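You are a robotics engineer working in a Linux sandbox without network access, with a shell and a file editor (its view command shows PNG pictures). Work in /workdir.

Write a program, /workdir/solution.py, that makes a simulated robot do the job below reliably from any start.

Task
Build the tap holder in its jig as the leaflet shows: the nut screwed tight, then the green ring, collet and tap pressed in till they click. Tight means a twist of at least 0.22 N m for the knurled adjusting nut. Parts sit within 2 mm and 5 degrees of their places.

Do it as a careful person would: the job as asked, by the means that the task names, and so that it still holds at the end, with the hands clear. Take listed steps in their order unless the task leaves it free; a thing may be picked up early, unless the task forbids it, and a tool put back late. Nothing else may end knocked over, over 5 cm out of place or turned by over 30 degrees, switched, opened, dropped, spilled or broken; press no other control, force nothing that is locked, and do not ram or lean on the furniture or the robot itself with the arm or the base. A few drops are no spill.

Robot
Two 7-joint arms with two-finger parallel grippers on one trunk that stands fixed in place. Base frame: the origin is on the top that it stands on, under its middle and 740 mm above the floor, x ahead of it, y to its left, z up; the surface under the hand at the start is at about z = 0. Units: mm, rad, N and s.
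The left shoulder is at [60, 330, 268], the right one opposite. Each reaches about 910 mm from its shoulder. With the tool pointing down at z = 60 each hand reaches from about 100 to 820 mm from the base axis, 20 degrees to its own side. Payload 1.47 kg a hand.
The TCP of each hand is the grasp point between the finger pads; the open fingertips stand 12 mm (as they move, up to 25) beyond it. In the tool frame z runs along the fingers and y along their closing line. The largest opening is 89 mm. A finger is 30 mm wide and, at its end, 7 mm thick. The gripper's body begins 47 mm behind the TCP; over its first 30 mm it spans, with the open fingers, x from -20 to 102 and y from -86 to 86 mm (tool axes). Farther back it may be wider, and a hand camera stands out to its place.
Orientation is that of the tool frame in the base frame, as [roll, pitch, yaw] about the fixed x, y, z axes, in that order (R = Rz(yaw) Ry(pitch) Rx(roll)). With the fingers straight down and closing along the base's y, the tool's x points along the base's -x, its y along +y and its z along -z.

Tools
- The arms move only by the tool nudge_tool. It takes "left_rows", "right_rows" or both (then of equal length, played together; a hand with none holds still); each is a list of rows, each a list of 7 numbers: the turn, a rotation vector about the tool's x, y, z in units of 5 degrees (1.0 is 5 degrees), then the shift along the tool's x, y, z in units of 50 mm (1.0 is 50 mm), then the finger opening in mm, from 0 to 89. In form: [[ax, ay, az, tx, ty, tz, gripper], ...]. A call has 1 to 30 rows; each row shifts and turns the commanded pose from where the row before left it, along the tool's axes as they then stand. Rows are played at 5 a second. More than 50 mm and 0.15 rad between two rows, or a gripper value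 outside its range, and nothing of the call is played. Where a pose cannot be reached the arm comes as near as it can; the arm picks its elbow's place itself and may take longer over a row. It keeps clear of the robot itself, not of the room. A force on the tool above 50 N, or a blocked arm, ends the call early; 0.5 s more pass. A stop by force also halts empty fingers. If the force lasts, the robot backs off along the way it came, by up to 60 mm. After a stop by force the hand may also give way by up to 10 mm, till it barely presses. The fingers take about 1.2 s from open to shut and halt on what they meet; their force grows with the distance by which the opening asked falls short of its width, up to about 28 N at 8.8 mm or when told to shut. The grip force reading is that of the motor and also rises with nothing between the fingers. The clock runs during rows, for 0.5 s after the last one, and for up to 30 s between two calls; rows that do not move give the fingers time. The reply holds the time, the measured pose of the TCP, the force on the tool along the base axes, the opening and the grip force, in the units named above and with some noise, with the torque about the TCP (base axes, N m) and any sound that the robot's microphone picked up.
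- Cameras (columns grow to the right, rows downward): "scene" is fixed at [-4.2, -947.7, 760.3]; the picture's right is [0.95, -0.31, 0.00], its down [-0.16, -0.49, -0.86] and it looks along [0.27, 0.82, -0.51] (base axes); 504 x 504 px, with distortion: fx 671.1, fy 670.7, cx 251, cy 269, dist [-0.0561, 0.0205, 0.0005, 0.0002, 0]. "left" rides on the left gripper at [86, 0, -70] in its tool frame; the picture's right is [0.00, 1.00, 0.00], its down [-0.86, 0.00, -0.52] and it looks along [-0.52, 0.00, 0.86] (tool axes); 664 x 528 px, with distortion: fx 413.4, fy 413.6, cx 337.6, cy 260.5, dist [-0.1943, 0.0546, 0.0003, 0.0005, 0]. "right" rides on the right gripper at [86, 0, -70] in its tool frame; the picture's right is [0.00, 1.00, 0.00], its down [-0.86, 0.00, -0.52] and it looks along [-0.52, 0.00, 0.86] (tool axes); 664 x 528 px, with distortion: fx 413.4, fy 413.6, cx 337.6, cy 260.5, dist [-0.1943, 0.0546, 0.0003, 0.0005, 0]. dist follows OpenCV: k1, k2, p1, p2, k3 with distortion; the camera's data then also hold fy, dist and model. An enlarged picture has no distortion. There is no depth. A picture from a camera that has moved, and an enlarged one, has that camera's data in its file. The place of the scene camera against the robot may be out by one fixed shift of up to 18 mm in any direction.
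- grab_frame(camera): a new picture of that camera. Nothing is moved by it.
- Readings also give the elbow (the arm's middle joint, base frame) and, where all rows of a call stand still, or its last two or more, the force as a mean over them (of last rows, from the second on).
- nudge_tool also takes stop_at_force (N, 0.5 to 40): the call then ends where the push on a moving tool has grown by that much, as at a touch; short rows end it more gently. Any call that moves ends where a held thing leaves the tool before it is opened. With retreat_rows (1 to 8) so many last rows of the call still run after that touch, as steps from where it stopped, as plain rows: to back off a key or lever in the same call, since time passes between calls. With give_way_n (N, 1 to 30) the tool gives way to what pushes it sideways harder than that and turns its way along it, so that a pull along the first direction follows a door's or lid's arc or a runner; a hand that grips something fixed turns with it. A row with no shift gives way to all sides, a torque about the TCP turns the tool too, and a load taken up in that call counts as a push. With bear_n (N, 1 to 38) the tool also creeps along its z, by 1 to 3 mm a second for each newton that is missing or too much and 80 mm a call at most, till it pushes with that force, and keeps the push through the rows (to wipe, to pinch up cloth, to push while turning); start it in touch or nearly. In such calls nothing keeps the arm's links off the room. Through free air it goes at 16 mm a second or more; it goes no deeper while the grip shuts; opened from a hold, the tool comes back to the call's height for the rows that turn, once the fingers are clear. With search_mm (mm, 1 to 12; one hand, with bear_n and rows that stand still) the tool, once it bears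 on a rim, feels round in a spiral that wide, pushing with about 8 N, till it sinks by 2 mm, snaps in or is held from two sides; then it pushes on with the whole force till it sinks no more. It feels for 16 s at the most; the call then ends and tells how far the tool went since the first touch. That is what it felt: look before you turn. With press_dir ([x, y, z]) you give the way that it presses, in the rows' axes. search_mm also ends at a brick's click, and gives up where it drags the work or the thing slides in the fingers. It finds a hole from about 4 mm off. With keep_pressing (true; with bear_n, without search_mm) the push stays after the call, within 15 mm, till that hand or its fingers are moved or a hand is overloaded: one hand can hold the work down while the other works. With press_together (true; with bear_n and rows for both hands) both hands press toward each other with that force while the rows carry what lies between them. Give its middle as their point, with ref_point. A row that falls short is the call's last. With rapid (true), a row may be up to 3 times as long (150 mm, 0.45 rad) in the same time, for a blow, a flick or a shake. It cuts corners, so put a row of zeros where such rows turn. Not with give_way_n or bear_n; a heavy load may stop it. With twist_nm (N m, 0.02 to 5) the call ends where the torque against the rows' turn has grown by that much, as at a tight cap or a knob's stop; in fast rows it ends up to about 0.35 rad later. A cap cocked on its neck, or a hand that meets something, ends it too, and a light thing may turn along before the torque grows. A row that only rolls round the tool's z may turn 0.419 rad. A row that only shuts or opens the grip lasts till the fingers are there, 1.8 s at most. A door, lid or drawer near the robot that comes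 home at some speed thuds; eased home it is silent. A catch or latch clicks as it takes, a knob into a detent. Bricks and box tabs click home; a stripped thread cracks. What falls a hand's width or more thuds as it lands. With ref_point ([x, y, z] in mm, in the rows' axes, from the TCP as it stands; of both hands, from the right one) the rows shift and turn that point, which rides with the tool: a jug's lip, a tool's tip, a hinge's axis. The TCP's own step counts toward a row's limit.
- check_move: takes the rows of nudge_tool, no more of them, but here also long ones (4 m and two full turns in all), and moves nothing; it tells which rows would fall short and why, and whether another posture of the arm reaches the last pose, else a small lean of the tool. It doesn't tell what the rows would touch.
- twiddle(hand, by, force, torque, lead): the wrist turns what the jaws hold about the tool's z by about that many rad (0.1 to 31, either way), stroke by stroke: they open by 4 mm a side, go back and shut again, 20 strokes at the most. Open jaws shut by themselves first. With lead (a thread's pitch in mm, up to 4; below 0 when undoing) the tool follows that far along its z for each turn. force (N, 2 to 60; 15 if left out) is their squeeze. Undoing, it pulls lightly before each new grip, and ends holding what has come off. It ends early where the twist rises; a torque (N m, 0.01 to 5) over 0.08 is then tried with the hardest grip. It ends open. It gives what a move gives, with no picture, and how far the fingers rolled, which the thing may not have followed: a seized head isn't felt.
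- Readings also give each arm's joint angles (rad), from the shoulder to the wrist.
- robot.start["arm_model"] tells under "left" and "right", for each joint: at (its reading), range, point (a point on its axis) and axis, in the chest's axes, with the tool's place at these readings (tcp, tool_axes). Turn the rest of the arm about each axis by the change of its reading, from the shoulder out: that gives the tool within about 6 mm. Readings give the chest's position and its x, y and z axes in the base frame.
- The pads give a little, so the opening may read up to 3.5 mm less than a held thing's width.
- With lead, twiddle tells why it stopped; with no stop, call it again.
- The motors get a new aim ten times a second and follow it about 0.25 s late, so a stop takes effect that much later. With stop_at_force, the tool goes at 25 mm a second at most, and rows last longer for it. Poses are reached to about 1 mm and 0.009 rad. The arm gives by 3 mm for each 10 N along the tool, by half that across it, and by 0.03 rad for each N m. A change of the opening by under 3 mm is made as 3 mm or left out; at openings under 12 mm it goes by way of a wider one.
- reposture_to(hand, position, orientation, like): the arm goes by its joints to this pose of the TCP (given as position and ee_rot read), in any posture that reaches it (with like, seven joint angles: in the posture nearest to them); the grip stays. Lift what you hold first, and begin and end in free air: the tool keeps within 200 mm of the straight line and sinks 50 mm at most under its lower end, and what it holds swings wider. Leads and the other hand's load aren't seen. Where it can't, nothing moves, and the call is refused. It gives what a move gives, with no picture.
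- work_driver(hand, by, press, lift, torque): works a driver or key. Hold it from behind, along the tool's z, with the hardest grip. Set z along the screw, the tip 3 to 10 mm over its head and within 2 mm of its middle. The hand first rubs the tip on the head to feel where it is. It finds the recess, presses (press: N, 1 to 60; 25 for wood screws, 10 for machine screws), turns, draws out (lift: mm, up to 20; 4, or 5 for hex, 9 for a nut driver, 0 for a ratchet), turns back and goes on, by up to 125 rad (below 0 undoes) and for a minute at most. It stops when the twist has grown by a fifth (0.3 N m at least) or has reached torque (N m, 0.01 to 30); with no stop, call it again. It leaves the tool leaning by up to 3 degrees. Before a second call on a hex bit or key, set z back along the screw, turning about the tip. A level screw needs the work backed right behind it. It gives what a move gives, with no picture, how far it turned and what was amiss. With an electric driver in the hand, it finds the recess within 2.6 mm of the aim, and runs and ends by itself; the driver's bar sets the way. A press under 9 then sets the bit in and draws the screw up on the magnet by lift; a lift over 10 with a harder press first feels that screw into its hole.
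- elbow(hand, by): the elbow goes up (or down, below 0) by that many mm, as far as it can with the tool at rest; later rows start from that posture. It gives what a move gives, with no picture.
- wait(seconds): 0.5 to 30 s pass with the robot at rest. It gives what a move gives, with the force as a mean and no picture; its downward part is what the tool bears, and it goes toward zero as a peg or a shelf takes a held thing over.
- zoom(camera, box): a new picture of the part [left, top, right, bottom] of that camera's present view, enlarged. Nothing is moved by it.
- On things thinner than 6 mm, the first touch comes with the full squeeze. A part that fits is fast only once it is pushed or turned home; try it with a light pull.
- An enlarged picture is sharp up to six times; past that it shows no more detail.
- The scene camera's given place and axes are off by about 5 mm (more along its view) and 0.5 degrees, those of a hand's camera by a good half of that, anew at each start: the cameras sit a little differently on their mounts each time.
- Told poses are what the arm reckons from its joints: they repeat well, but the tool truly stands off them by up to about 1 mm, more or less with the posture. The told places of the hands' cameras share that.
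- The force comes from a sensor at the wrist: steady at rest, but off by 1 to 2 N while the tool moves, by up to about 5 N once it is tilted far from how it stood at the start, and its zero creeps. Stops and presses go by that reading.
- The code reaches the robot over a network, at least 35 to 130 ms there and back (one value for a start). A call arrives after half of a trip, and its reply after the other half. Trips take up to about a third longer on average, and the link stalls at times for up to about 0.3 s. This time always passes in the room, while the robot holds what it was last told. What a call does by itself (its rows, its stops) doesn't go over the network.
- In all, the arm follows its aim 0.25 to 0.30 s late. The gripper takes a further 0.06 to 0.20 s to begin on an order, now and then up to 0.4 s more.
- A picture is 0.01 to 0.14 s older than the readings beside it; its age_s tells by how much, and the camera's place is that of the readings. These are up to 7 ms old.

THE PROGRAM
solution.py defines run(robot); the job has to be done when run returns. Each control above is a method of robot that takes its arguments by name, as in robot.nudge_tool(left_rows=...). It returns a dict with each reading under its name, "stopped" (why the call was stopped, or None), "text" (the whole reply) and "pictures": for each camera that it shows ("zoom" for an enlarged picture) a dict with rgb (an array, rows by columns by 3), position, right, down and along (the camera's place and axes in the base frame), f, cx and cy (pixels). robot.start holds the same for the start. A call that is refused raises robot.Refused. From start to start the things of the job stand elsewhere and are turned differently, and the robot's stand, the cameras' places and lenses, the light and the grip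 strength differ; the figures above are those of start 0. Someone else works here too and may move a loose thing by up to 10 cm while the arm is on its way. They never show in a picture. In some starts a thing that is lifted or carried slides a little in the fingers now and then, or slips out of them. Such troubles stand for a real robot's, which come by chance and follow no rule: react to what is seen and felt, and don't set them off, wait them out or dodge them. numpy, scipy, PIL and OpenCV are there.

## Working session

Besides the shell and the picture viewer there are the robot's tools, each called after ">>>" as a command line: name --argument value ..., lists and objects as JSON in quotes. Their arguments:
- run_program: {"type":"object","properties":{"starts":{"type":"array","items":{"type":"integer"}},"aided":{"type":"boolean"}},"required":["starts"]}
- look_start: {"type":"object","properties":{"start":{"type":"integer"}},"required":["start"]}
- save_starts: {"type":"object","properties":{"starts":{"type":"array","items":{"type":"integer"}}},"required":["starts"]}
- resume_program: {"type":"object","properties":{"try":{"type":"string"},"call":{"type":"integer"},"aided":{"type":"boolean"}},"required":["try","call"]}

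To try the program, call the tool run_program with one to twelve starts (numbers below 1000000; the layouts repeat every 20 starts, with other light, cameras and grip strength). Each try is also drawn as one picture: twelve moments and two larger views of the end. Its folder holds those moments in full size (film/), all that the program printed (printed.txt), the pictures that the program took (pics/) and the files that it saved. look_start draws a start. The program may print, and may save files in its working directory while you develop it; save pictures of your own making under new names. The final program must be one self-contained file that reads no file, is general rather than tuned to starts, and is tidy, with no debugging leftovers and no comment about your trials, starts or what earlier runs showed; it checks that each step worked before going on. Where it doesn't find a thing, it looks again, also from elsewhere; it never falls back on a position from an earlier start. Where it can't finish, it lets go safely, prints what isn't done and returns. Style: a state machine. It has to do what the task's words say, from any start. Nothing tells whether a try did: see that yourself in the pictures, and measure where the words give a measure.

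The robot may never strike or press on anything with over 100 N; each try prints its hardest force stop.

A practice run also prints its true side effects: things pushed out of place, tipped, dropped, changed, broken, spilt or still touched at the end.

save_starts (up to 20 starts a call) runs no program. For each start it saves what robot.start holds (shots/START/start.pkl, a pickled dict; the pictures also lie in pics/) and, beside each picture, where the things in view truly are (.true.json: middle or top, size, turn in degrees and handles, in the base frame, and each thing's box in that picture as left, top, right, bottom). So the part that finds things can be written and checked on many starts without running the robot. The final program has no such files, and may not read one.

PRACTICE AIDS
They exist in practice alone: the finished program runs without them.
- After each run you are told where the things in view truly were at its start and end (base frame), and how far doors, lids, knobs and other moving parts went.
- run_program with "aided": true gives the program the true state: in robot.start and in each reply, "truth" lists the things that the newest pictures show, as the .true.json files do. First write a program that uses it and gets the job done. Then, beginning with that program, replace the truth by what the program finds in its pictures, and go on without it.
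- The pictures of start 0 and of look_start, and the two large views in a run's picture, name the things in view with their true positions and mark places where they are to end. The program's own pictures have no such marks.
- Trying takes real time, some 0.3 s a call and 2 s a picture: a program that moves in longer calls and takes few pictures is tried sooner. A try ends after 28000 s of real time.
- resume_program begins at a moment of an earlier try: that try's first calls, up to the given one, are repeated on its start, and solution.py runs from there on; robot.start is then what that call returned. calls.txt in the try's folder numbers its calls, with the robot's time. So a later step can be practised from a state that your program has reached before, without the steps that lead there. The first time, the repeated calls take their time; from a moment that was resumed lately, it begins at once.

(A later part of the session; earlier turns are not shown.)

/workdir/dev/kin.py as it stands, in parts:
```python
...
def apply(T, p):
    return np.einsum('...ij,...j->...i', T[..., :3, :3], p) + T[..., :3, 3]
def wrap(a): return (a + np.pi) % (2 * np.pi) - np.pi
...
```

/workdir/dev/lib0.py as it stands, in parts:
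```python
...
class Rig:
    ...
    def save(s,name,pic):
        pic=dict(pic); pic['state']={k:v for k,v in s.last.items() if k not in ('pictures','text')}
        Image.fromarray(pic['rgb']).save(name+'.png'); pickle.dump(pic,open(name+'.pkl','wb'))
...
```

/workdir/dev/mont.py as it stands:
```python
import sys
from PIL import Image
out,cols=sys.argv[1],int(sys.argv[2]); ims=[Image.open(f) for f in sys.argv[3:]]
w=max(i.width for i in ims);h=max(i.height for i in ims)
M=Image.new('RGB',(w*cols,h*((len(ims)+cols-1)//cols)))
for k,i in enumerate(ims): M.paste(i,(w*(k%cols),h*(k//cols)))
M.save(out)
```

```bash
cd /workdir/runs/006_start8; head -34 printed.txt | cut -c1-600 | sed -e 's/err .*q \[/q [/' ; python3 ../../dev/mont.py ../../view/a.png 3 body1.png body2.png body3.png body4.png drive2.png fric.png wave.png rboard.png fboard.png
```

```text
jump left [150. 680. 380.] q [-0.93 -0.4  -0.3   1.98 -0.11  1.55 -1.2 ] [ 0. -0.  0.  0. -0. -0.  0.] dt 3.4 real 1.9 
jump right [292.21   0.   156.95] q [ 0.79 -0.13  0.16  2.4   0.03  0.87 -2.2 ] [ 0.    0.    0.   -0.   -0.   -0.    0.01] dt 2.1 real 1.2 
jump right [330.69  32.3  156.95] q [ 0.53  0.03  0.4   2.22 -0.02  0.89 -0.45] [ 0.19 -0.   -0.19  0.    0.01  0.   -0.  ] dt 3.0 real 1.6 
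jump right [355.82 -11.22 156.95] q [-0.02 -0.04  0.84  2.29  0.03  0.88  1.15] [ 0.1 -0.  -0.1  0.  -0.  -0.   0. ] dt 2.9 real 1.7 
jump right [325.   -32.79 156.95] q [ 0.72 -0.14  0.13  2.41  0.02  0.87  2.4 ] [-0.04  0.    0.04  0.    0.   -0.    0.  ] dt 2.4 real 1.2 
jump right [362.27   0.   155.71] q [ 0.48  0.34  0.21  1.83  0.27  1.41 -2.55] [-0.06  0.    0.06  0.   -0.02 -0.    0.02] dt 6.6 real 3.3 
jump right [287.88  64.29 138.08] q [ 0.88  0.23  0.31  2.03 -0.38  1.15 -0.7 ] [ 0.01  0.   -0.01 -0.    0.    0.   -0.  ] dt 3.2 real 1.7 
{'stopped': None, 'text': "right hand would fall short: row 3, 4 (row 3: the arm would meet the robot's body; short by 0.0 mm and 0.768 rad; no clear posture reaches the last pose from here)", 'right hand would fall short': "row 3, 4 (row 3: the arm would meet the robot's body; short by 0.0 mm and 0.768 rad; no clear posture reaches the last pose from here)", 'pictures': {}}
REFUSED right [198, -395, 150] [-0.92 -1.46  0.47  3.08  0.47  1.51  2.25] it found no way there; nothing moved
jump right [ 198. -395.  150.] q [ 0.05 -1.46 -0.48  3.08 -0.48  1.52  1.6 ] [ 0.03 -0.02 -0.03 -0.   -0.03  0.02  0.03] dt 3.8 real 2.1 
jump right [ 198. -395.  150.] q [ 0.08 -1.47 -0.5   3.08 -0.5   1.53  0.05] [ 0.02 -0.01 -0.01 -0.   -0.02  0.01  0.02] dt 2.5 real 1.7 
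jump right [ 198. -395.  150.] q [ 0.05 -1.46 -0.47  3.08 -0.47  1.51 -1.55] [-0.01 -0.01  0.    0.    0.   -0.   -0.01] dt 2.6 real 1.6 
REFUSED right [204, -352, 150] [ 0.28 -0.53 -0.28  2.75  2.96 -0.91  0.15] it found no way there; nothing moved
REFUSED right [204, -352, 150] [ 0.31 -0.54 -0.3   2.75  2.95 -0.92 -1.4 ] it found no way there; nothing moved
REFUSED right [204, -352, 150] [ 0.34 -0.54 -0.32  2.75  2.94 -0.92 -2.95] it found no way there; nothing moved
REFUSED right [204, -352, 150] [ 0.32 -0.54 -0.31  2.75  2.94 -0.92  1.75] it found no way there; nothing moved
jump right [175. -37. 150.] q [ 0.95 -0.44  0.25  2.69  0.14  0.88 -2.05] [ 0.01  0.   -0.01 -0.   -0.    0.    0.01] dt 2.2 real 1.3 
jump right [175. -37. 150.] q [ 1.03 -0.43  0.17  2.69  0.09  0.88  2.7 ] [-0.05 -0.01  0.06  0.    0.03  0.   -0.02] dt 6.0 real 3.6 
jump right [175. -37. 150.] q [ 0.97 -0.44  0.23  2.69  0.13  0.88  1.1 ] [-0.01 -0.    0.02  0.    0.01  0.   -0.  ] dt 2.5 real 1.6 
jump right [175. -37. 150.] q [ 1.01 -0.44  0.19  2.69  0.1   0.88 -0.45] [-0.01 -0.    0.01  0.    0.   -0.    0.  ] dt 2.5 real 1.4 
REFUSED right [121, 189, 200] [ 1.26  0.2   0.2   1.88 -0.05  1.07 -1.65] it found no way there; nothing moved
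REFUSED right [121, 189, 200] [ 1.88  0.22 -0.46  1.88  0.11  1.07  2.95] it found no way there; nothing moved
REFUSED right [121, 189, 200] [ 1.22  0.21  0.25  1.88 -0.06  1.07  1.5 ] it found no way there; nothing moved
REFUSED right [121, 189, 200] [ 1.11  0.21  0.37  1.88 -0.09  1.07 -0.05] it found no way there; nothing moved
jump right [ 150. -680.  380.] q [-0.93 -0.4  -0.29  1.98 -0.11  1.55 -1.2 ] [ 0.  0. -0. -0.  0.  0.  0.] dt 3.3 real 1.8 
jump left [292.21   0.   156.95] q [ 0.8  -0.13  0.16  2.4   0.03  0.87 -2.2 ] [-0.03  0.    0.03 -0.   -0.    0.    0.  ] dt 2.8 real 1.7 
jump left [330.69  32.3  156.95] q [ 0.58 -0.13  0.25  2.4   0.04  0.87  2.2 ] [-0.02 -0.    0.01  0.    0.   -0.    0.  ] dt 6.1 real 3.3 
jump left [355.82 -11.22 156.95] q [ 1.26  0.03 -0.4   2.22  0.02  0.89  0.5 ] [-0.46 -0.    0.46 -0.   -0.02  0.    0.02] dt 3.7 real 2.0 
jump left [325.   -32.79 156.95] q [ 0.03  0.03  0.92  2.23 -0.04  0.89 -0.6 ] [ 0.06  0.   -0.06 -0.    0.   -0.   -0.  ] dt 2.3 real 1.3 
jump left [362.27   0.   155.71] q [ 0.48  0.34  0.21  1.83  0.27  1.41 -2.55] [-0.03 -0.    0.03  0.   -0.01 -0.    0.01] dt 3.1 real 1.9 
jump left [287.88 -64.29 138.08] q [ 0.88  0.23  0.31  2.03 -0.38  1.15 -0.7 ] [ 0.04 -0.   -0.04  0.    0.01 -0.   -0.  ] dt 3.1 real 1.7 
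jump left [330. 200. 300.] q [ 0.32 -0.62  0.1   2.38  0.06  1.38 -2.75] [ 0.03  0.   -0.03 -0.   -0.01  0.    0.01] dt 3.3 real 1.8 
REFUSED left [306.86 207.   156.04] [ 1.01 -0.39  0.02  2.76  2.35 -0.64  1.65] it found no way there; nothing moved
jump left [374.11 207.   174.24] q [ 0.33 -0.63  0.11  2.87 -0.14  0.59 -2.6 ] [ 0.02 -0.   -0.02  0.   -0.03  0.    0.02] dt 1.7 real 0.9 
```

View /workdir/view/a.png

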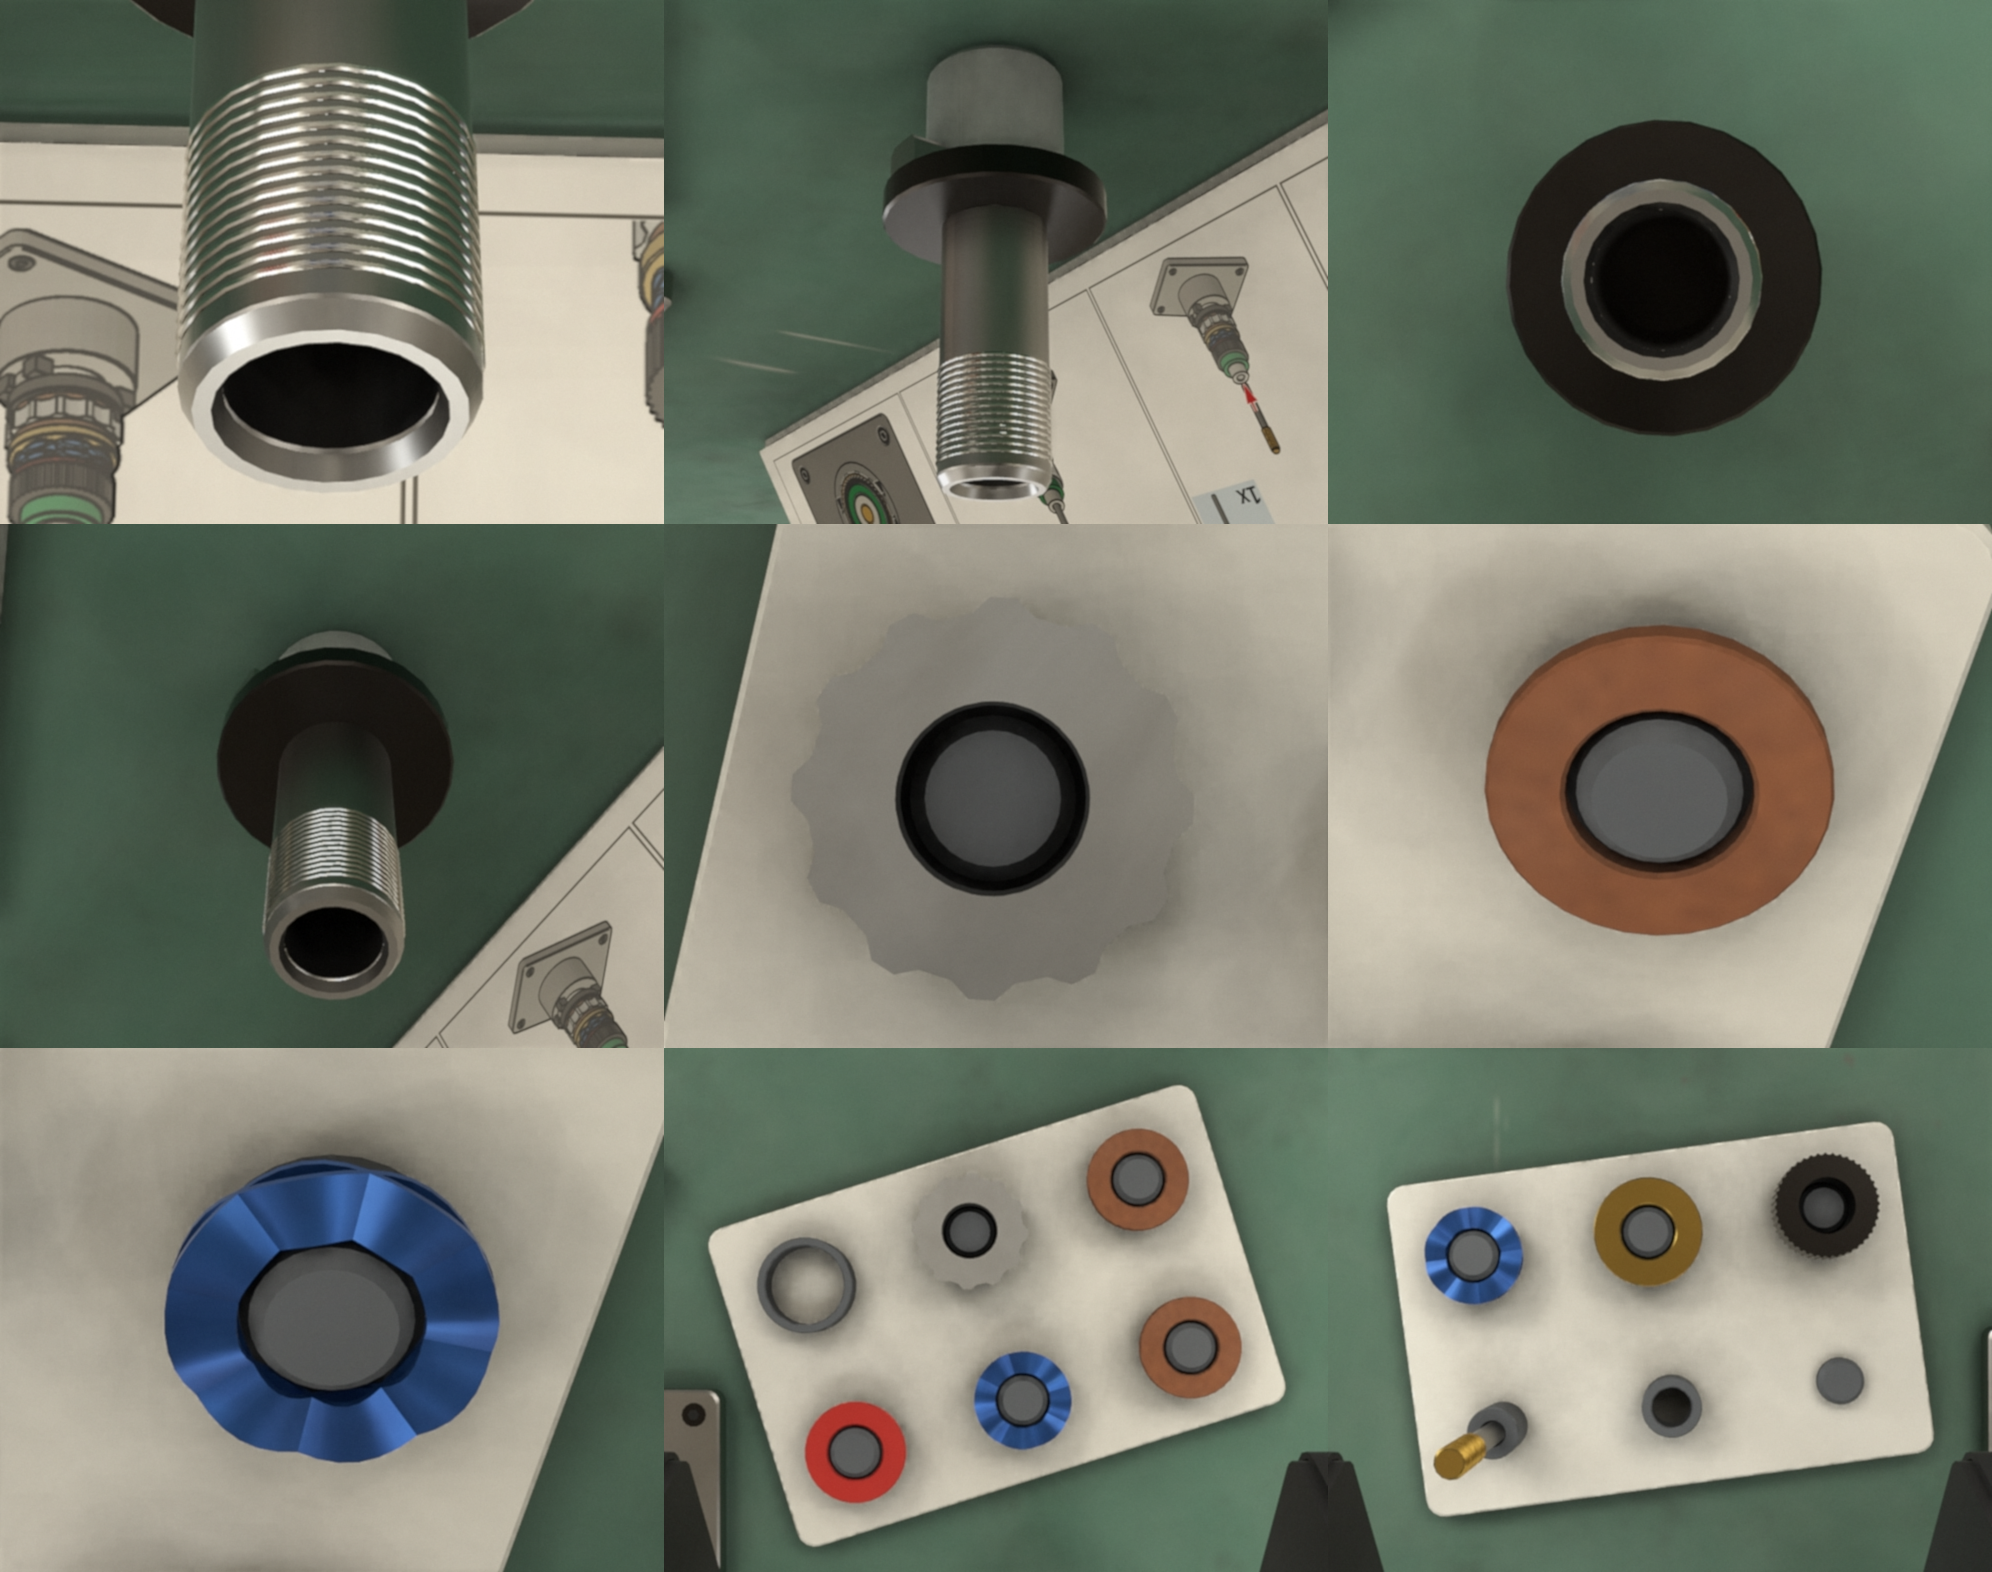

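```bash
cd /workdir; cat > dev/t3.py <<'E'
import sys,pickle; sys.path.insert(0,'dev')
from lib0 import *
def L(n,r='006_start8'): return pickle.load(open(f'runs/{r}/{n}.pkl','rb'))
def ray(p,u,v): return p['along']+p['right']*(u-p['cx'])/p['f']+p['down']*(v-p['cy'])/p['f']
def onz(p,u,v,z): d=ray(p,u,v); return p['position']+d*(z-p['position'][2])/d[2]
p=L('jig_top','004_start0'); print(p['position'],p['f'])
for n,(u,v,z) in dict(s1=(201,151,8),s2=(572,150,8),s3=(202,409,8),s4=(573,408,8),l=(162,280,7),r=(612,280,7),t=(390,111,7),b=(390,449,7),hl=(267,282,36),hr=(524,282,36),bl=(322,282,36),br=(470,282,36),k1=(281,218,44),k2=(320,258,44),k3=(281,308,44),k4=(516,347,44),k5=(476,307,44)).items(): print(n,onz(p,u,v,z))
E
python3 dev/t3.py; cd runs/006_start8;  python3 ../../dev/mont.py ../../view/a.png 3 Rjig0.png Rjig1.png Rjig2.png Ljig3.png Ljig4.png Ljig5.png
```

```text
[345.5  84.2 229. ] 832.2
s1 [315.24  49.62   8.  ]
s2 [315.11 148.2    8.  ]
s3 [383.72  49.79   8.  ]
s4 [383.67 148.31   8.  ]
l [349.49  39.02   7.  ]
r [349.7 159.1   7. ]
t [304.49  99.9    7.  ]
b [394.67  99.74   7.  ]
hl [349.48  69.26  36.  ]
hr [349.58 128.88  36.  ]
bl [349.5   82.01  36.  ]
br [349.56 116.34  36.  ]
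k1 [335.09  73.01  44.  ]
k2 [344.    81.66  44.  ]
k3 [355.1   72.98  44.  ]
k4 [363.86 125.21  44.  ]
k5 [354.95 116.33  44.  ]
```

View /workdir/view/a.png

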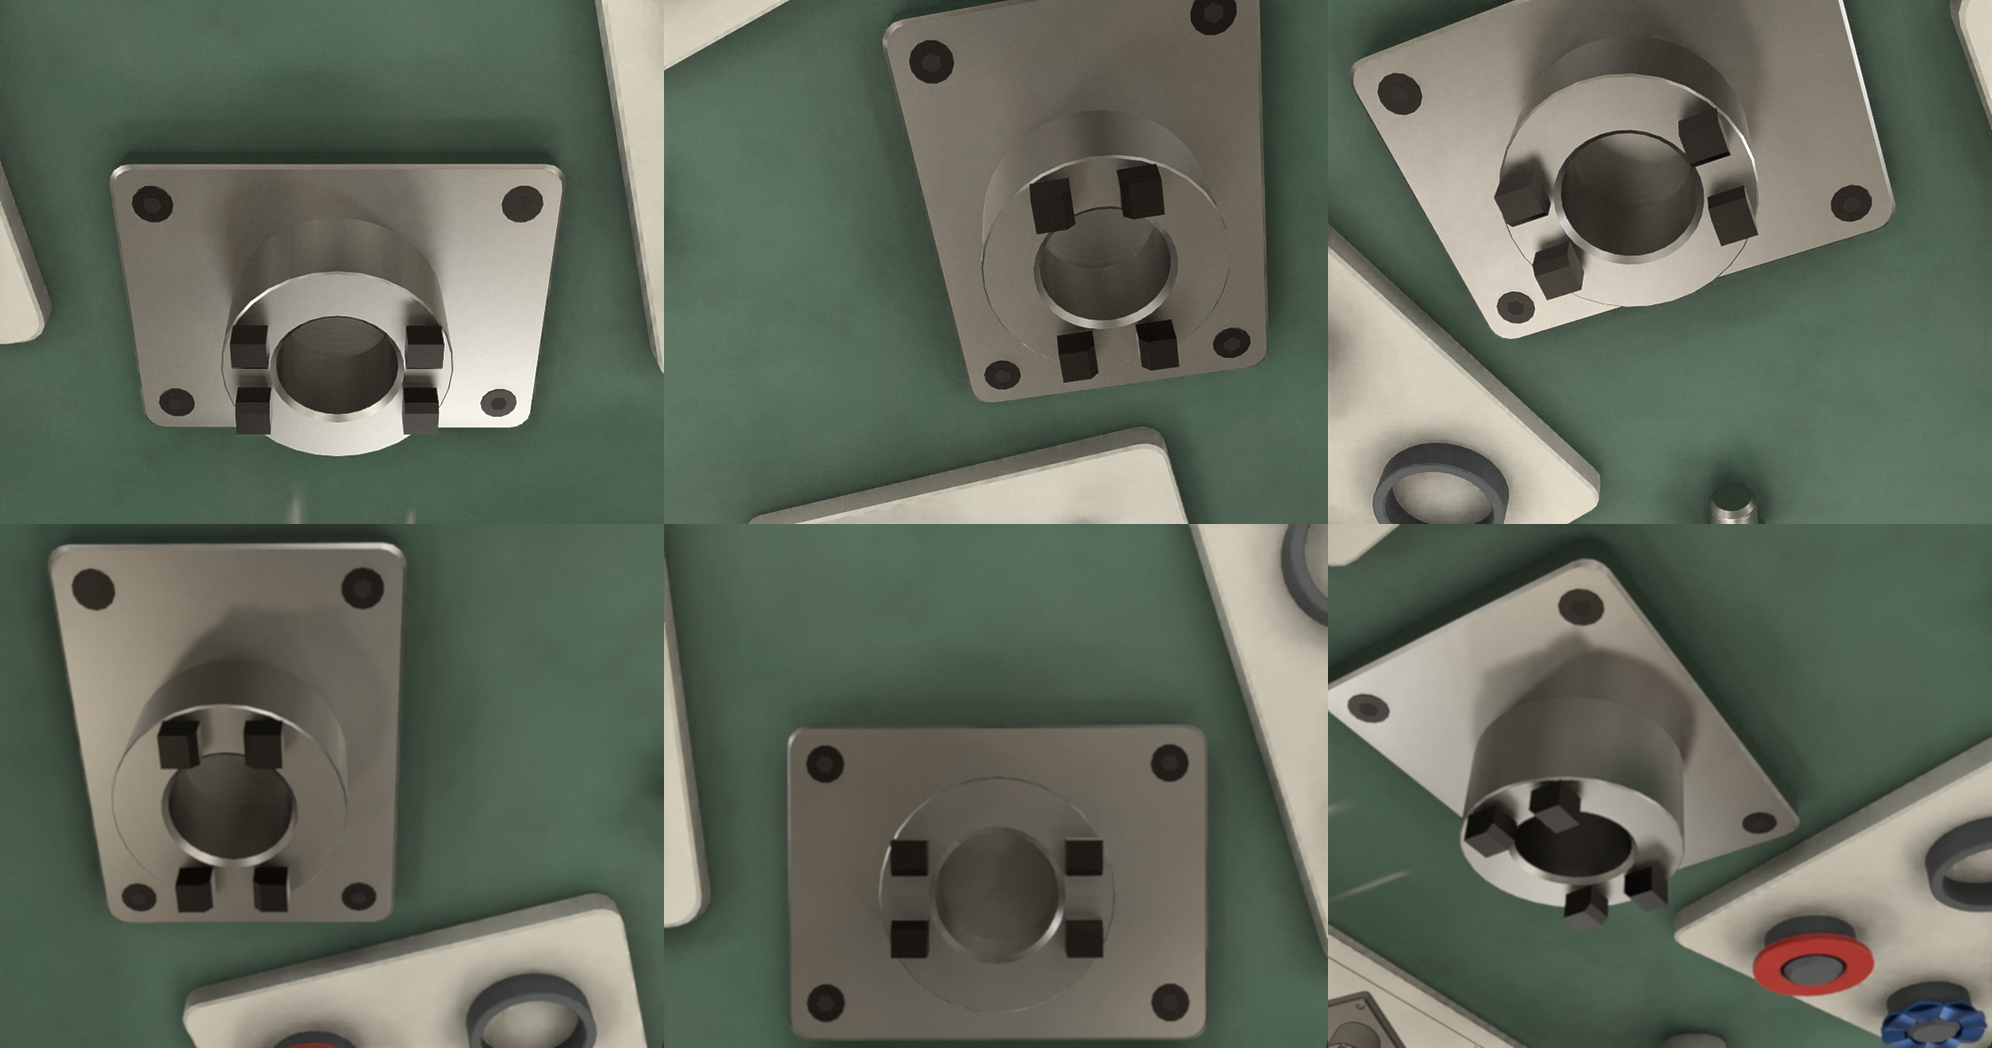

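```bash
cd /workdir; mkdir -p src; cat > src/10_geometry.py <<'E'
# ---------------------------------------------------------------- geometry

X, Y, Z = np.eye(3)
deg = np.radians


def unit(v):
    v = np.asarray(v, float)
    return v / np.maximum(np.linalg.norm(v, axis=-1, keepdims=True), 1e-9)


def turn(axis, angle):
    return Rotation.from_rotvec(np.multiply.outer(angle, axis)).as_matrix()


def frame(R=np.eye(3), p=(0, 0, 0)):
    T = np.zeros(np.shape(p)[:-1] + (4, 4))
    T[..., :3, :3], T[..., :3, 3], T[..., 3, 3] = R, p, 1
    return T


def flat(x, y, z=0.0, yaw=0.0):
    """The pose of a thing that stands level."""
    return frame(turn(Z, yaw), (x, y, z))


def shifted(T, by):
    return frame(T[:3, :3], T[:3, 3] + by)


def apply(T, p):
    return np.einsum("...ij,...j->...i", T[..., :3, :3], p) + T[..., :3, 3]


def wrap(angle, period=2 * np.pi):
    return (angle + period / 2) % period - period / 2


def heading(v):
    return np.arctan2(v[1], v[0])


def level(angle):
    return np.array([np.cos(angle), np.sin(angle), 0.0])


def angle_between(u, v):
    return np.arccos(np.clip(unit(u) @ unit(v), -1, 1))


def swing(u, v):
    """The shortest rotation that takes direction u to direction v."""
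    return Rotation.align_vectors([v], [u])[0].as_matrix()


def rotation_between(A, B):
    """The rotation vector, in A's axes, that takes pose A's axes to pose B's."""
    return Rotation.from_matrix(A[:3, :3].T @ B[:3, :3]).as_rotvec()


def grid(*axes):
    return np.stack([g.ravel() for g in np.meshgrid(*axes, indexing="ij")], -1)


def span(low, high, step):
    return np.linspace(low, high, int(np.ceil((high - low) / step)) + 1)


class Turned:
    """A solid of revolution round an upright axis; the profile is a closed list of (r, z)."""

    def __init__(self, profile, at=(0, 0)):
        self.profile, self.at = np.array(profile, float), np.array([*at, 0.0])
        self.low = self.profile[:, 1].min() - 1
        corners = (self.profile - (0, self.low)) * 10
        self.table = np.zeros((int(corners[:, 1].max()) + 10, int(corners[:, 0].max()) + 10), np.uint8)
        cv2.fillPoly(self.table, [corners.round().astype(np.int32)], 1)
        self.table = cv2.erode(self.table, np.ones((3, 3), np.uint8)).astype(bool)

    def contains(self, p):
        r = np.hypot(p[..., 0] - self.at[0], p[..., 1] - self.at[1])
        rows, columns = self.table.shape
        row = np.clip((p[..., 2] - self.low) * 10 + 0.5, 0, rows - 1).astype(int)
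        return self.table[row, np.minimum(r * 10 + 0.5, columns - 1).astype(int)]

    def edges(self, eye, step):
        """Points and tangents of the rims, and of the sides as they show from the eye."""
        away, bearing = np.hypot(*(eye - self.at)[:2]), heading(eye - self.at)
        for (r, z), (r2, z2) in zip(self.profile, np.roll(self.profile, -1, 0)):
            if r > 0:
                a = span(0, 2 * np.pi, step / r)[1:]
                yield (self.at + np.c_[r * np.cos(a), r * np.sin(a), z + 0 * a],
                       np.c_[-np.sin(a), np.cos(a), 0 * a])
            if r == r2 and 0 < r < away and z2 > z + 2:
                for side in (1, -1):
                    foot = self.at + r * level(bearing + side * np.arccos(r / away))
                    yield segment(foot + z * Z, foot + z2 * Z, step)

    def surface(self, step):
        for a, b in zip(self.profile, np.roll(self.profile, -1, 0)):
            for r, z in a + np.outer(span(0, 1, step / np.linalg.norm(b - a))[:-1], b - a):
                t = span(0, 2 * np.pi, step / max(r, 0.1))[1:]
                yield self.at + np.c_[r * np.cos(t), r * np.sin(t), z + 0 * t]


class Box:
    """A block along its frame's axes; `blunt` mm of its upright corners are rounded off."""

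    def __init__(self, x, y, z, blunt=0.0):
        self.low, self.high = np.sort([x, y, z]).T.astype(float)
        self.blunt = blunt

    def distance(self, p):
        over = np.maximum(self.low - p, p - self.high)
        return np.linalg.norm(np.maximum(over, 0), axis=-1) + np.minimum(over.max(-1), 0)

    def contains(self, p):
        return ((p > self.low + 0.15) & (p < self.high - 0.15)).all(-1)

    def corners(self):
        return grid(*zip(self.low, self.high))

    def edges(self, eye, step):
        corners = self.corners()
        for i in range(8):
            for bit, axis in ((4, X), (2, Y), (1, Z)):
                if not i & bit and not (bit == 1 and self.blunt):
                    yield segment(corners[i] + axis * self.blunt, corners[i | bit] - axis * self.blunt, step)

    def surface(self, step):
        p = grid(*(span(a, b, step) for a, b in zip(self.low, self.high)))
        yield p[((p == self.low) | (p == self.high)).any(1)]


def segment(a, b, step):
    count = max(int(np.linalg.norm(b - a) / step), 1)
    return a + np.outer((np.arange(count) + 0.5) / count, b - a), np.tile(unit(b - a), (count, 1))


class Shape:
    """A rigid thing made of solids."""

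    def __init__(self, *solids):
        self.solids, self.clouds = solids, {}

    def cloud(self, step=2.0):
        if step not in self.clouds:
            self.clouds[step] = np.vstack([p for s in self.solids for p in s.surface(step)])
        return self.clouds[step]

    def hides(self, points, eye):
        """Whether the shape stands between each point and the eye."""
        steps = np.cumsum(np.linspace(0.3, 4, 70))
        path = points[:, None] + unit(eye - points)[:, None] * steps[:, None]
        return np.any([s.contains(path).any(1) for s in self.solids], 0)

    def edges(self, eye, step):
        points, tangents = map(np.vstack, zip(*(e for s in self.solids for e in s.edges(eye, step))))
        seen = ~self.hides(points, eye)
        return points[seen], tangents[seen]


def rod(radius, low, high, at=(0, 0)):
    return Turned([(0, low), (radius, low), (radius, high), (0, high)], at)


def tube(outer, inner, low, high, at=(0, 0)):
    return Turned([(inner, low), (outer, low), (outer, high), (inner, high)], at)


E
cat > src/00_head.py <<'E'
"""Builds the tap holder in its jig. Lengths are in mm, angles in rad, forces in N."""

from dataclasses import dataclass

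import cv2
import numpy as np
from scipy.spatial.transform import Rotation


E
cat > dev/measure.py <<'E'
import sys,pickle; sys.path.insert(0,'dev')
exec(open('src/00_head.py').read()); exec(open('src/10_geometry.py').read())
from scipy.optimize import least_squares
from PIL import Image
np.set_printoptions(precision=2,suppress=True,linewidth=200)
def L(n,r='006_start8'): return pickle.load(open(f'runs/{r}/{n}.pkl','rb'))
def cam(p,m):
    A=np.array([p['right'],p['down'],p['along']]); return p['position']+m[:3]@A, Rotation.from_rotvec(m[3:]).as_matrix()@A
def proj(p,m,P):
    C,A=cam(p,m); q=(P-C)@A.T; return q[...,:2]/q[...,2:]*p['f']+[p['cx'],p['cy']]
def match(p,uv,n,reach):
    im=cv2.GaussianBlur(np.sqrt(p['rgb'].astype(np.float32)/255),(0,0),.7)
    s=np.arange(-reach-1,reach+1.01,.25)
    xy=(uv[:,None]+n[:,None]*s[:,None]).astype(np.float32)
    pr=cv2.remap(im,xy[...,0],xy[...,1],cv2.INTER_CUBIC,borderMode=cv2.BORDER_REPLICATE)
    g=np.linalg.norm(pr[:,4:]-pr[:,:-4],axis=2); s=s[2:-2]
    pk=np.zeros_like(g,bool); pk[:,1:-1]=(g[:,1:-1]>=g[:,:-2])&(g[:,1:-1]>g[:,2:])
    sc=pk*g/(g+.05)*np.exp(-.5*(s/reach*1.5)**2)
    k=sc.argmax(1); i=np.arange(len(k)); gg=g[i,k]*pk[i,k]
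    w=gg**2/(gg**2+.03**2)*(uv>3).all(1)*(uv<[660,520]).all(1)
    return uv+n*s[k][:,None],w
def solve(build,x0,views,reaches,sig):
    """build(x,view index,eye)-> mount, list of world points, tangents (fixed sampling); visibility via mask fn"""
    x=np.array(x0,float)
    for reach in reaches:
        M=[]
        for i,p in enumerate(views):
            m,P,Tn,vis=build(x,i,True)
            uv=proj(p,m,P); t=unit(proj(p,m,P+.01*Tn)-uv); n=np.c_[-t[:,1],t[:,0]]
            tg,w=match(p,uv,n,reach); M.append((tg,n,w*vis))
        def res(x):
            o=[]
            for i,(p,(tg,n,w)) in enumerate(zip(views,M)):
                m,P,_,_=build(x,i,False); o.append((((proj(p,m,P)-tg)*n).sum(1)*np.sqrt(w))[w>.05])
            return np.concatenate(o+[(x-x0)/sig*.5])
        r=least_squares(res,x,loss='cauchy',f_scale=max(reach/4,.4),x_scale=sig,max_nfev=15); x=r.x
    print('rms',np.median(abs(r.fun)))
    return x
def draw(build,x,views,out,cols=3):
    ims=[]
    for i,p in enumerate(views):
        m,P,_,vis=build(x,i,True); im=p['rgb'].copy()
        for u,v in proj(p,m,P[vis]): cv2.circle(im,(int(u*16),int(v*16)),10,(255,0,255),-1,cv2.LINE_AA,4)
        ims.append(im)
    while len(ims)%cols: ims.append(ims[0]*0)
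    Image.fromarray(np.vstack([np.hstack(ims[i:i+cols]) for i in range(0,len(ims),cols)])).save(out)
def circ(r,z,at=(0,0),n=60):
    a=np.arange(n)*2*np.pi/n; return np.c_[at[0]+r*np.cos(a),at[1]+r*np.sin(a),z+0*a],np.c_[-np.sin(a),np.cos(a),0*a]
def seg(a,b,n=8):
    a=np.array(a,float);b=np.array(b,float); return a+np.outer((np.arange(n)+.5)/n,b-a),np.tile(unit(b-a),(n,1))
def sides(r,z0,z1,eye,n=12):
    aw=np.hypot(*eye[:2]); o=[]
    for s in (1,-1):
        f=r*level(heading(eye)+s*np.arccos(min(r/aw,1))); o.append(seg(f+z0*Z,f+z1*Z,n))
    return o
def lathe(prof,eye):
    o=[]
    for (r,z),(r2,z2) in zip(prof,prof[1:]+prof[:1]):
        if not (isinstance(r,int) and r==0): o.append(circ(r,z))
        if r is r2 and not (isinstance(r,int) and r==0): o+=sides(r,z,z2,eye)
    return o
E
cat > dev/m_jig.py <<'E'
exec(open('dev/measure.py').read())
views=[L('Rjig%d'%i) for i in range(6)]+[L('Ljig%d'%i) for i in range(6)]
names='sx sy sr sz px py pz hr hz br bz b0 b1 l0 l1 kz'.split()
g0=[34,49,5.5,8.2,44,59,8,29.5,37,17,37,17,26,5.5,14.5,44]
def build(x,i,vis):
    m=x[:6] if i<6 else x[6:12]; j=x[12:16] if i<6 else x[16:20]
    sx,sy,sr,sz,px,py,pz,hr,hz,br,bz,b0,b1,l0,l1,kz=x[20:]
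    T=flat(*j); E=[]
    for a in (1,-1):
        E+=[seg((a*px,-50,pz),(a*px,50,pz),20),seg((-35,a*py,pz),(35,a*py,pz),20)]
        for b in (1,-1):
            E.append(circ(sr,sz,(a*sx,b*sy),30))
            c=[(a*l0,b*b0),(a*l1,b*b0),(a*l1,b*b1),(a*l0,b*b1)]
            for k in range(4): E+=[seg((*c[k],kz),(*c[k-1],kz),6),seg((*c[k],kz),(*c[k],hz),4),seg((*c[k],hz),(*c[k-1],hz),6)]
    E+=[circ(hr,hz),circ(br,bz)]
    P,Tn=map(np.vstack,zip(*E)); v=None
    if vis:
        S=Shape(tube(hr,br-1.5,0,min(hz,bz)-.2),Box((-px,px),(-py,py),(0,min(pz,sz)-.2)),*[Box((a*l0,a*l1),(b*b0,b*b1),(hz,kz)) for a in (1,-1) for b in (1,-1)])
        v=~S.hides(P,apply(np.linalg.inv(T),cam(views[i],m)[0]))
    return m,apply(T,P),Tn@T[:3,:3].T,v
# rough start from screw clicks
cl={0:[(152,203),(522,203),(177,402),(498,402)],1:[(1213-664,14),(1231-664,342),(931-664,62),(1002-664,374)],9:[(93,588-524),(138,897-524),(362,588-524),(358,897-524)],10:[(825-664,763-524),(1169-664,762-524),(826-664,1002-524),(1170-664,1002-524)]}
for i,c in cl.items():
    p=views[i]; o=[]
    for u,v in c:
        d=p['along']+p['right']*(u-p['cx'])/p['f']+p['down']*(v-p['cy'])/p['f']; o.append(p['position']+d*(8-p['position'][2])/d[2])
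    print(i,np.mean(o,0))
    if i==10: J=np.mean(o,0)
x0=np.r_[np.zeros(12),J[0],J[1],0,0,J[0],J[1],0,0,g0]
sig=np.r_[[3,3,3,.006,.006,.006]*2,[5,5,.01,.05]*2,[1e-3]*16]
x=solve(build,x0,views,[25,20,15,10,6,4],sig)
sig[20:]=1
x=solve(build,x,views,[5,4,3,2,1.5],sig)
print(x[:3],np.degrees(x[3:6]),x[6:9],np.degrees(x[9:12]),x[12:20]); print(dict(zip(names,x[20:].round(2).tolist())))
pickle.dump(x[:12],open('dev/mount8.pkl','wb'))
draw(build,x,views[:6],'view/a.png')
E
python3 dev/m_jig.py
```

```text
0 [354.42   1.22   8.  ]
1 [351.64  -3.09   8.  ]
9 [351.21   3.76   8.  ]
10 [352.36   0.43   8.  ]
rms 0.5408896305701906
rms 0.3115258675521705
[  0.35  -2.55 -12.26] [ 0.11  0.27 -0.21] [  1.79  -0.96 -21.43] [-0.18  0.3  -0.34] [352.42   0.04   1.18  -0.   352.81  -0.05   1.36  -0.01]
{'sx': 36.88, 'sy': 53.11, 'sr': 5.81, 'sz': 7.67, 'px': 48.92, 'py': 65.08, 'pz': 6.16, 'hr': 31.88, 'hz': 37.86, 'br': 17.11, 'bz': 36.0, 'b0': 18.68, 'b1': 28.14, 'l0': 5.94, 'l1': 15.57, 'kz': 46.38}
```

```bash
cd /workdir; python3 - <<'E'
s=open('dev/measure.py').read()
a=s.index("        def res(x):"); b=s.index("def draw")
s=s[:a]+'''        W=np.concatenate([w for _,_,w in M])
        def res(x):
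            o=[]
            for i,(p,(tg,n,w)) in enumerate(zip(views,M)):
                m,P,_,_=build(x,i,False); o.append(((proj(p,m,P)-tg)*n).sum(1))
            return np.concatenate(o)
        r=res(x); J=np.stack([(res(x+np.eye(len(x))[k]*sig[k]*1e-2)-r)/1e-2 for k in range(len(x))],1); d=np.zeros(len(x))
        for it in range(8):
            e=r+J@d; w=W/(1+(e/max(reach/4,.4))**2)
            d=np.linalg.solve(J.T@(J*w[:,None])+np.eye(len(x)),-J.T@(w*r)-(x-x0)/sig)
        x=x+d*sig
    print('median err',np.median(abs(e[W>.3])))
    return x
'''+s[b:]
open('dev/measure.py','w').write(s)
s=open('dev/m_jig.py').read()
s=s.replace("sig[20:]=1","sig[22:]=1").replace("[5,5,.01,.05]*2","[5,5,1e-4,.05]*2")
open('dev/m_jig.py','w').write(s)
E
python3 dev/m_jig.py
```

```text
0 [354.42   1.22   8.  ]
1 [351.64  -3.09   8.  ]
9 [351.21   3.76   8.  ]
10 [352.36   0.43   8.  ]
median err 0.8758949032066075
median err 0.30991153720066944
[ 0.07 -2.46  6.59] [ 0.13  0.2  -0.02] [ 2.07 -1.08 -1.68] [-0.16  0.43 -0.58] [350.29   0.15   0.    -0.   350.64  -0.15   0.    -0.01]
{'sx': 34.0, 'sy': 49.0, 'sr': 5.35, 'sz': 10.46, 'px': 44.06, 'py': 58.99, 'pz': 10.29, 'hr': 29.42, 'hz': 38.3, 'br': 17.29, 'bz': 38.36, 'b0': 17.24, 'b1': 25.94, 'l0': 5.48, 'l1': 14.35, 'kz': 46.15}
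```

View /workdir/view/a.png

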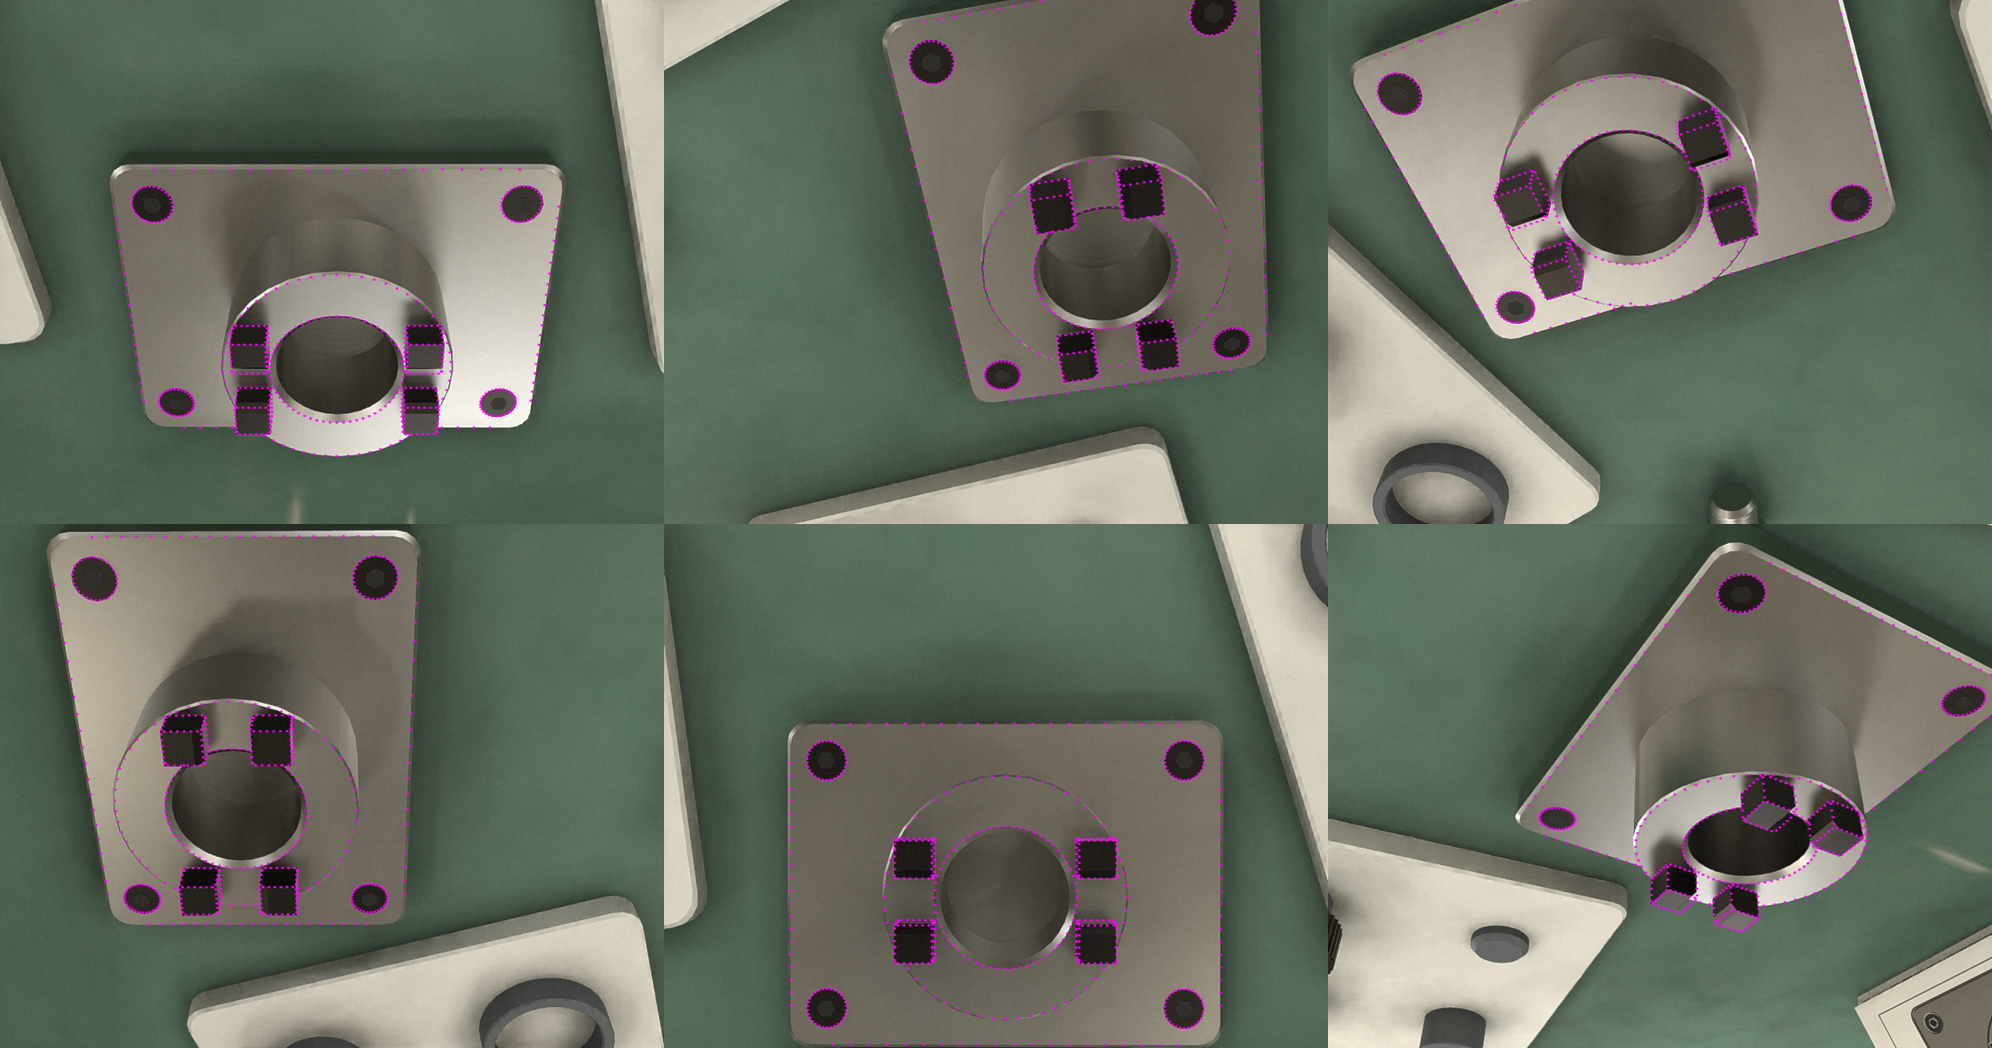

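```bash
cd /workdir; cat > dev/m_parts.py <<'E'
exec(open('dev/measure.py').read())
M8=pickle.load(open('dev/mount8.pkl','rb'))
def fitprof(views,mount,T0,prof,g,sigp,reach1,reach2,out=None,extra=None,sg=.5,fixed=()):
    names=list(g); g0=[g[n] for n in names]; n=len(views)
    def build(x,i,vis):
        T=frame(Rotation.from_rotvec(x[3:6]).as_matrix()@T0[:3,:3],T0[:3,3]+x[:3]); m=mount.copy(); m[:2]+=x[6+2*i:8+2*i]
        G=dict(zip(names,x[6+2*n:])); pr=eval(prof,{},G); eye=apply(np.linalg.inv(T),cam(views[i],m)[0])
        E=lathe(pr,eye)+(extra(G) if extra else []); P,Tn=map(np.vstack,zip(*E)); v=None
        if vis: v=~Shape(Turned(pr)).hides(P,eye)
        return m,apply(T,P),Tn@T[:3,:3].T,v
    x0=np.r_[np.zeros(6+2*n),g0]; sig=np.r_[sigp,[.05]*(2*n),[1e-3]*len(g0)]
    x=solve(build,x0,views,reach1,sig); sig[6+2*n:]=[1e-3 if k in fixed else sg for k in names]
    x=solve(build,x,views,reach2,sig)
    print(T0[:3,3]+x[:3],np.degrees(x[3:6]),x[6:6+2*n],dict(zip(names,x[6+2*n:].round(2).tolist())))
    if out: draw(build,x,views,out,2)
def lug(G):
    o=[]
    for a in (1,-1):
        c=[(a*15,-G['lw']),(a*G['lr'],-G['lw']),(a*G['lr'],G['lw']),(a*15,G['lw'])]
        o+=[seg((*c[1],G['lz']),(*c[1],G['f0'])),seg((*c[2],G['lz']),(*c[2],G['f0']))]
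    return o
if __name__=='__main__':
  fitprof([L('body%d'%i) for i in (1,2,3,4)],M8[6:],flat(425.3,207,0,deg(-4)),
   '[(0,0),(c0,0),(rb,z1),(rb,f0),(rf,f0),(rf,f1),(rs,f1),(rs,z2),(c1,top),(c2,top),(ri,z3),(ri,70),(0,70)]',
   dict(c0=13.5,rb=15,z1=1.5,f0=36,rf=22,f1=42,rs=11,z2=94,c1=9.8,top=96,c2=8.8,ri=7.8,z3=94.5),[3,3,1e-3,1e-5,1e-5,1e-5],[15,10,8,6],[12,10,8,6,5,4,3,2],'view/a.png',fixed=('top',),sg=1)
E
python3 dev/m_parts.py
```

```text
median err 1.7603504562836148
median err 0.6133554049838448
[425.75 208.23   0.  ] [ 0.  0. -0.] [ 0.1  -0.38  0.11  0.08 -0.13  0.11  0.06 -0.09] {'c0': 13.34, 'rb': 15.42, 'z1': 1.79, 'f0': 37.29, 'rf': 24.36, 'f1': 37.37, 'rs': 11.6, 'z2': 93.55, 'c1': 8.87, 'top': 96.0, 'c2': 8.88, 'ri': 8.06, 'z3': 93.4}
```

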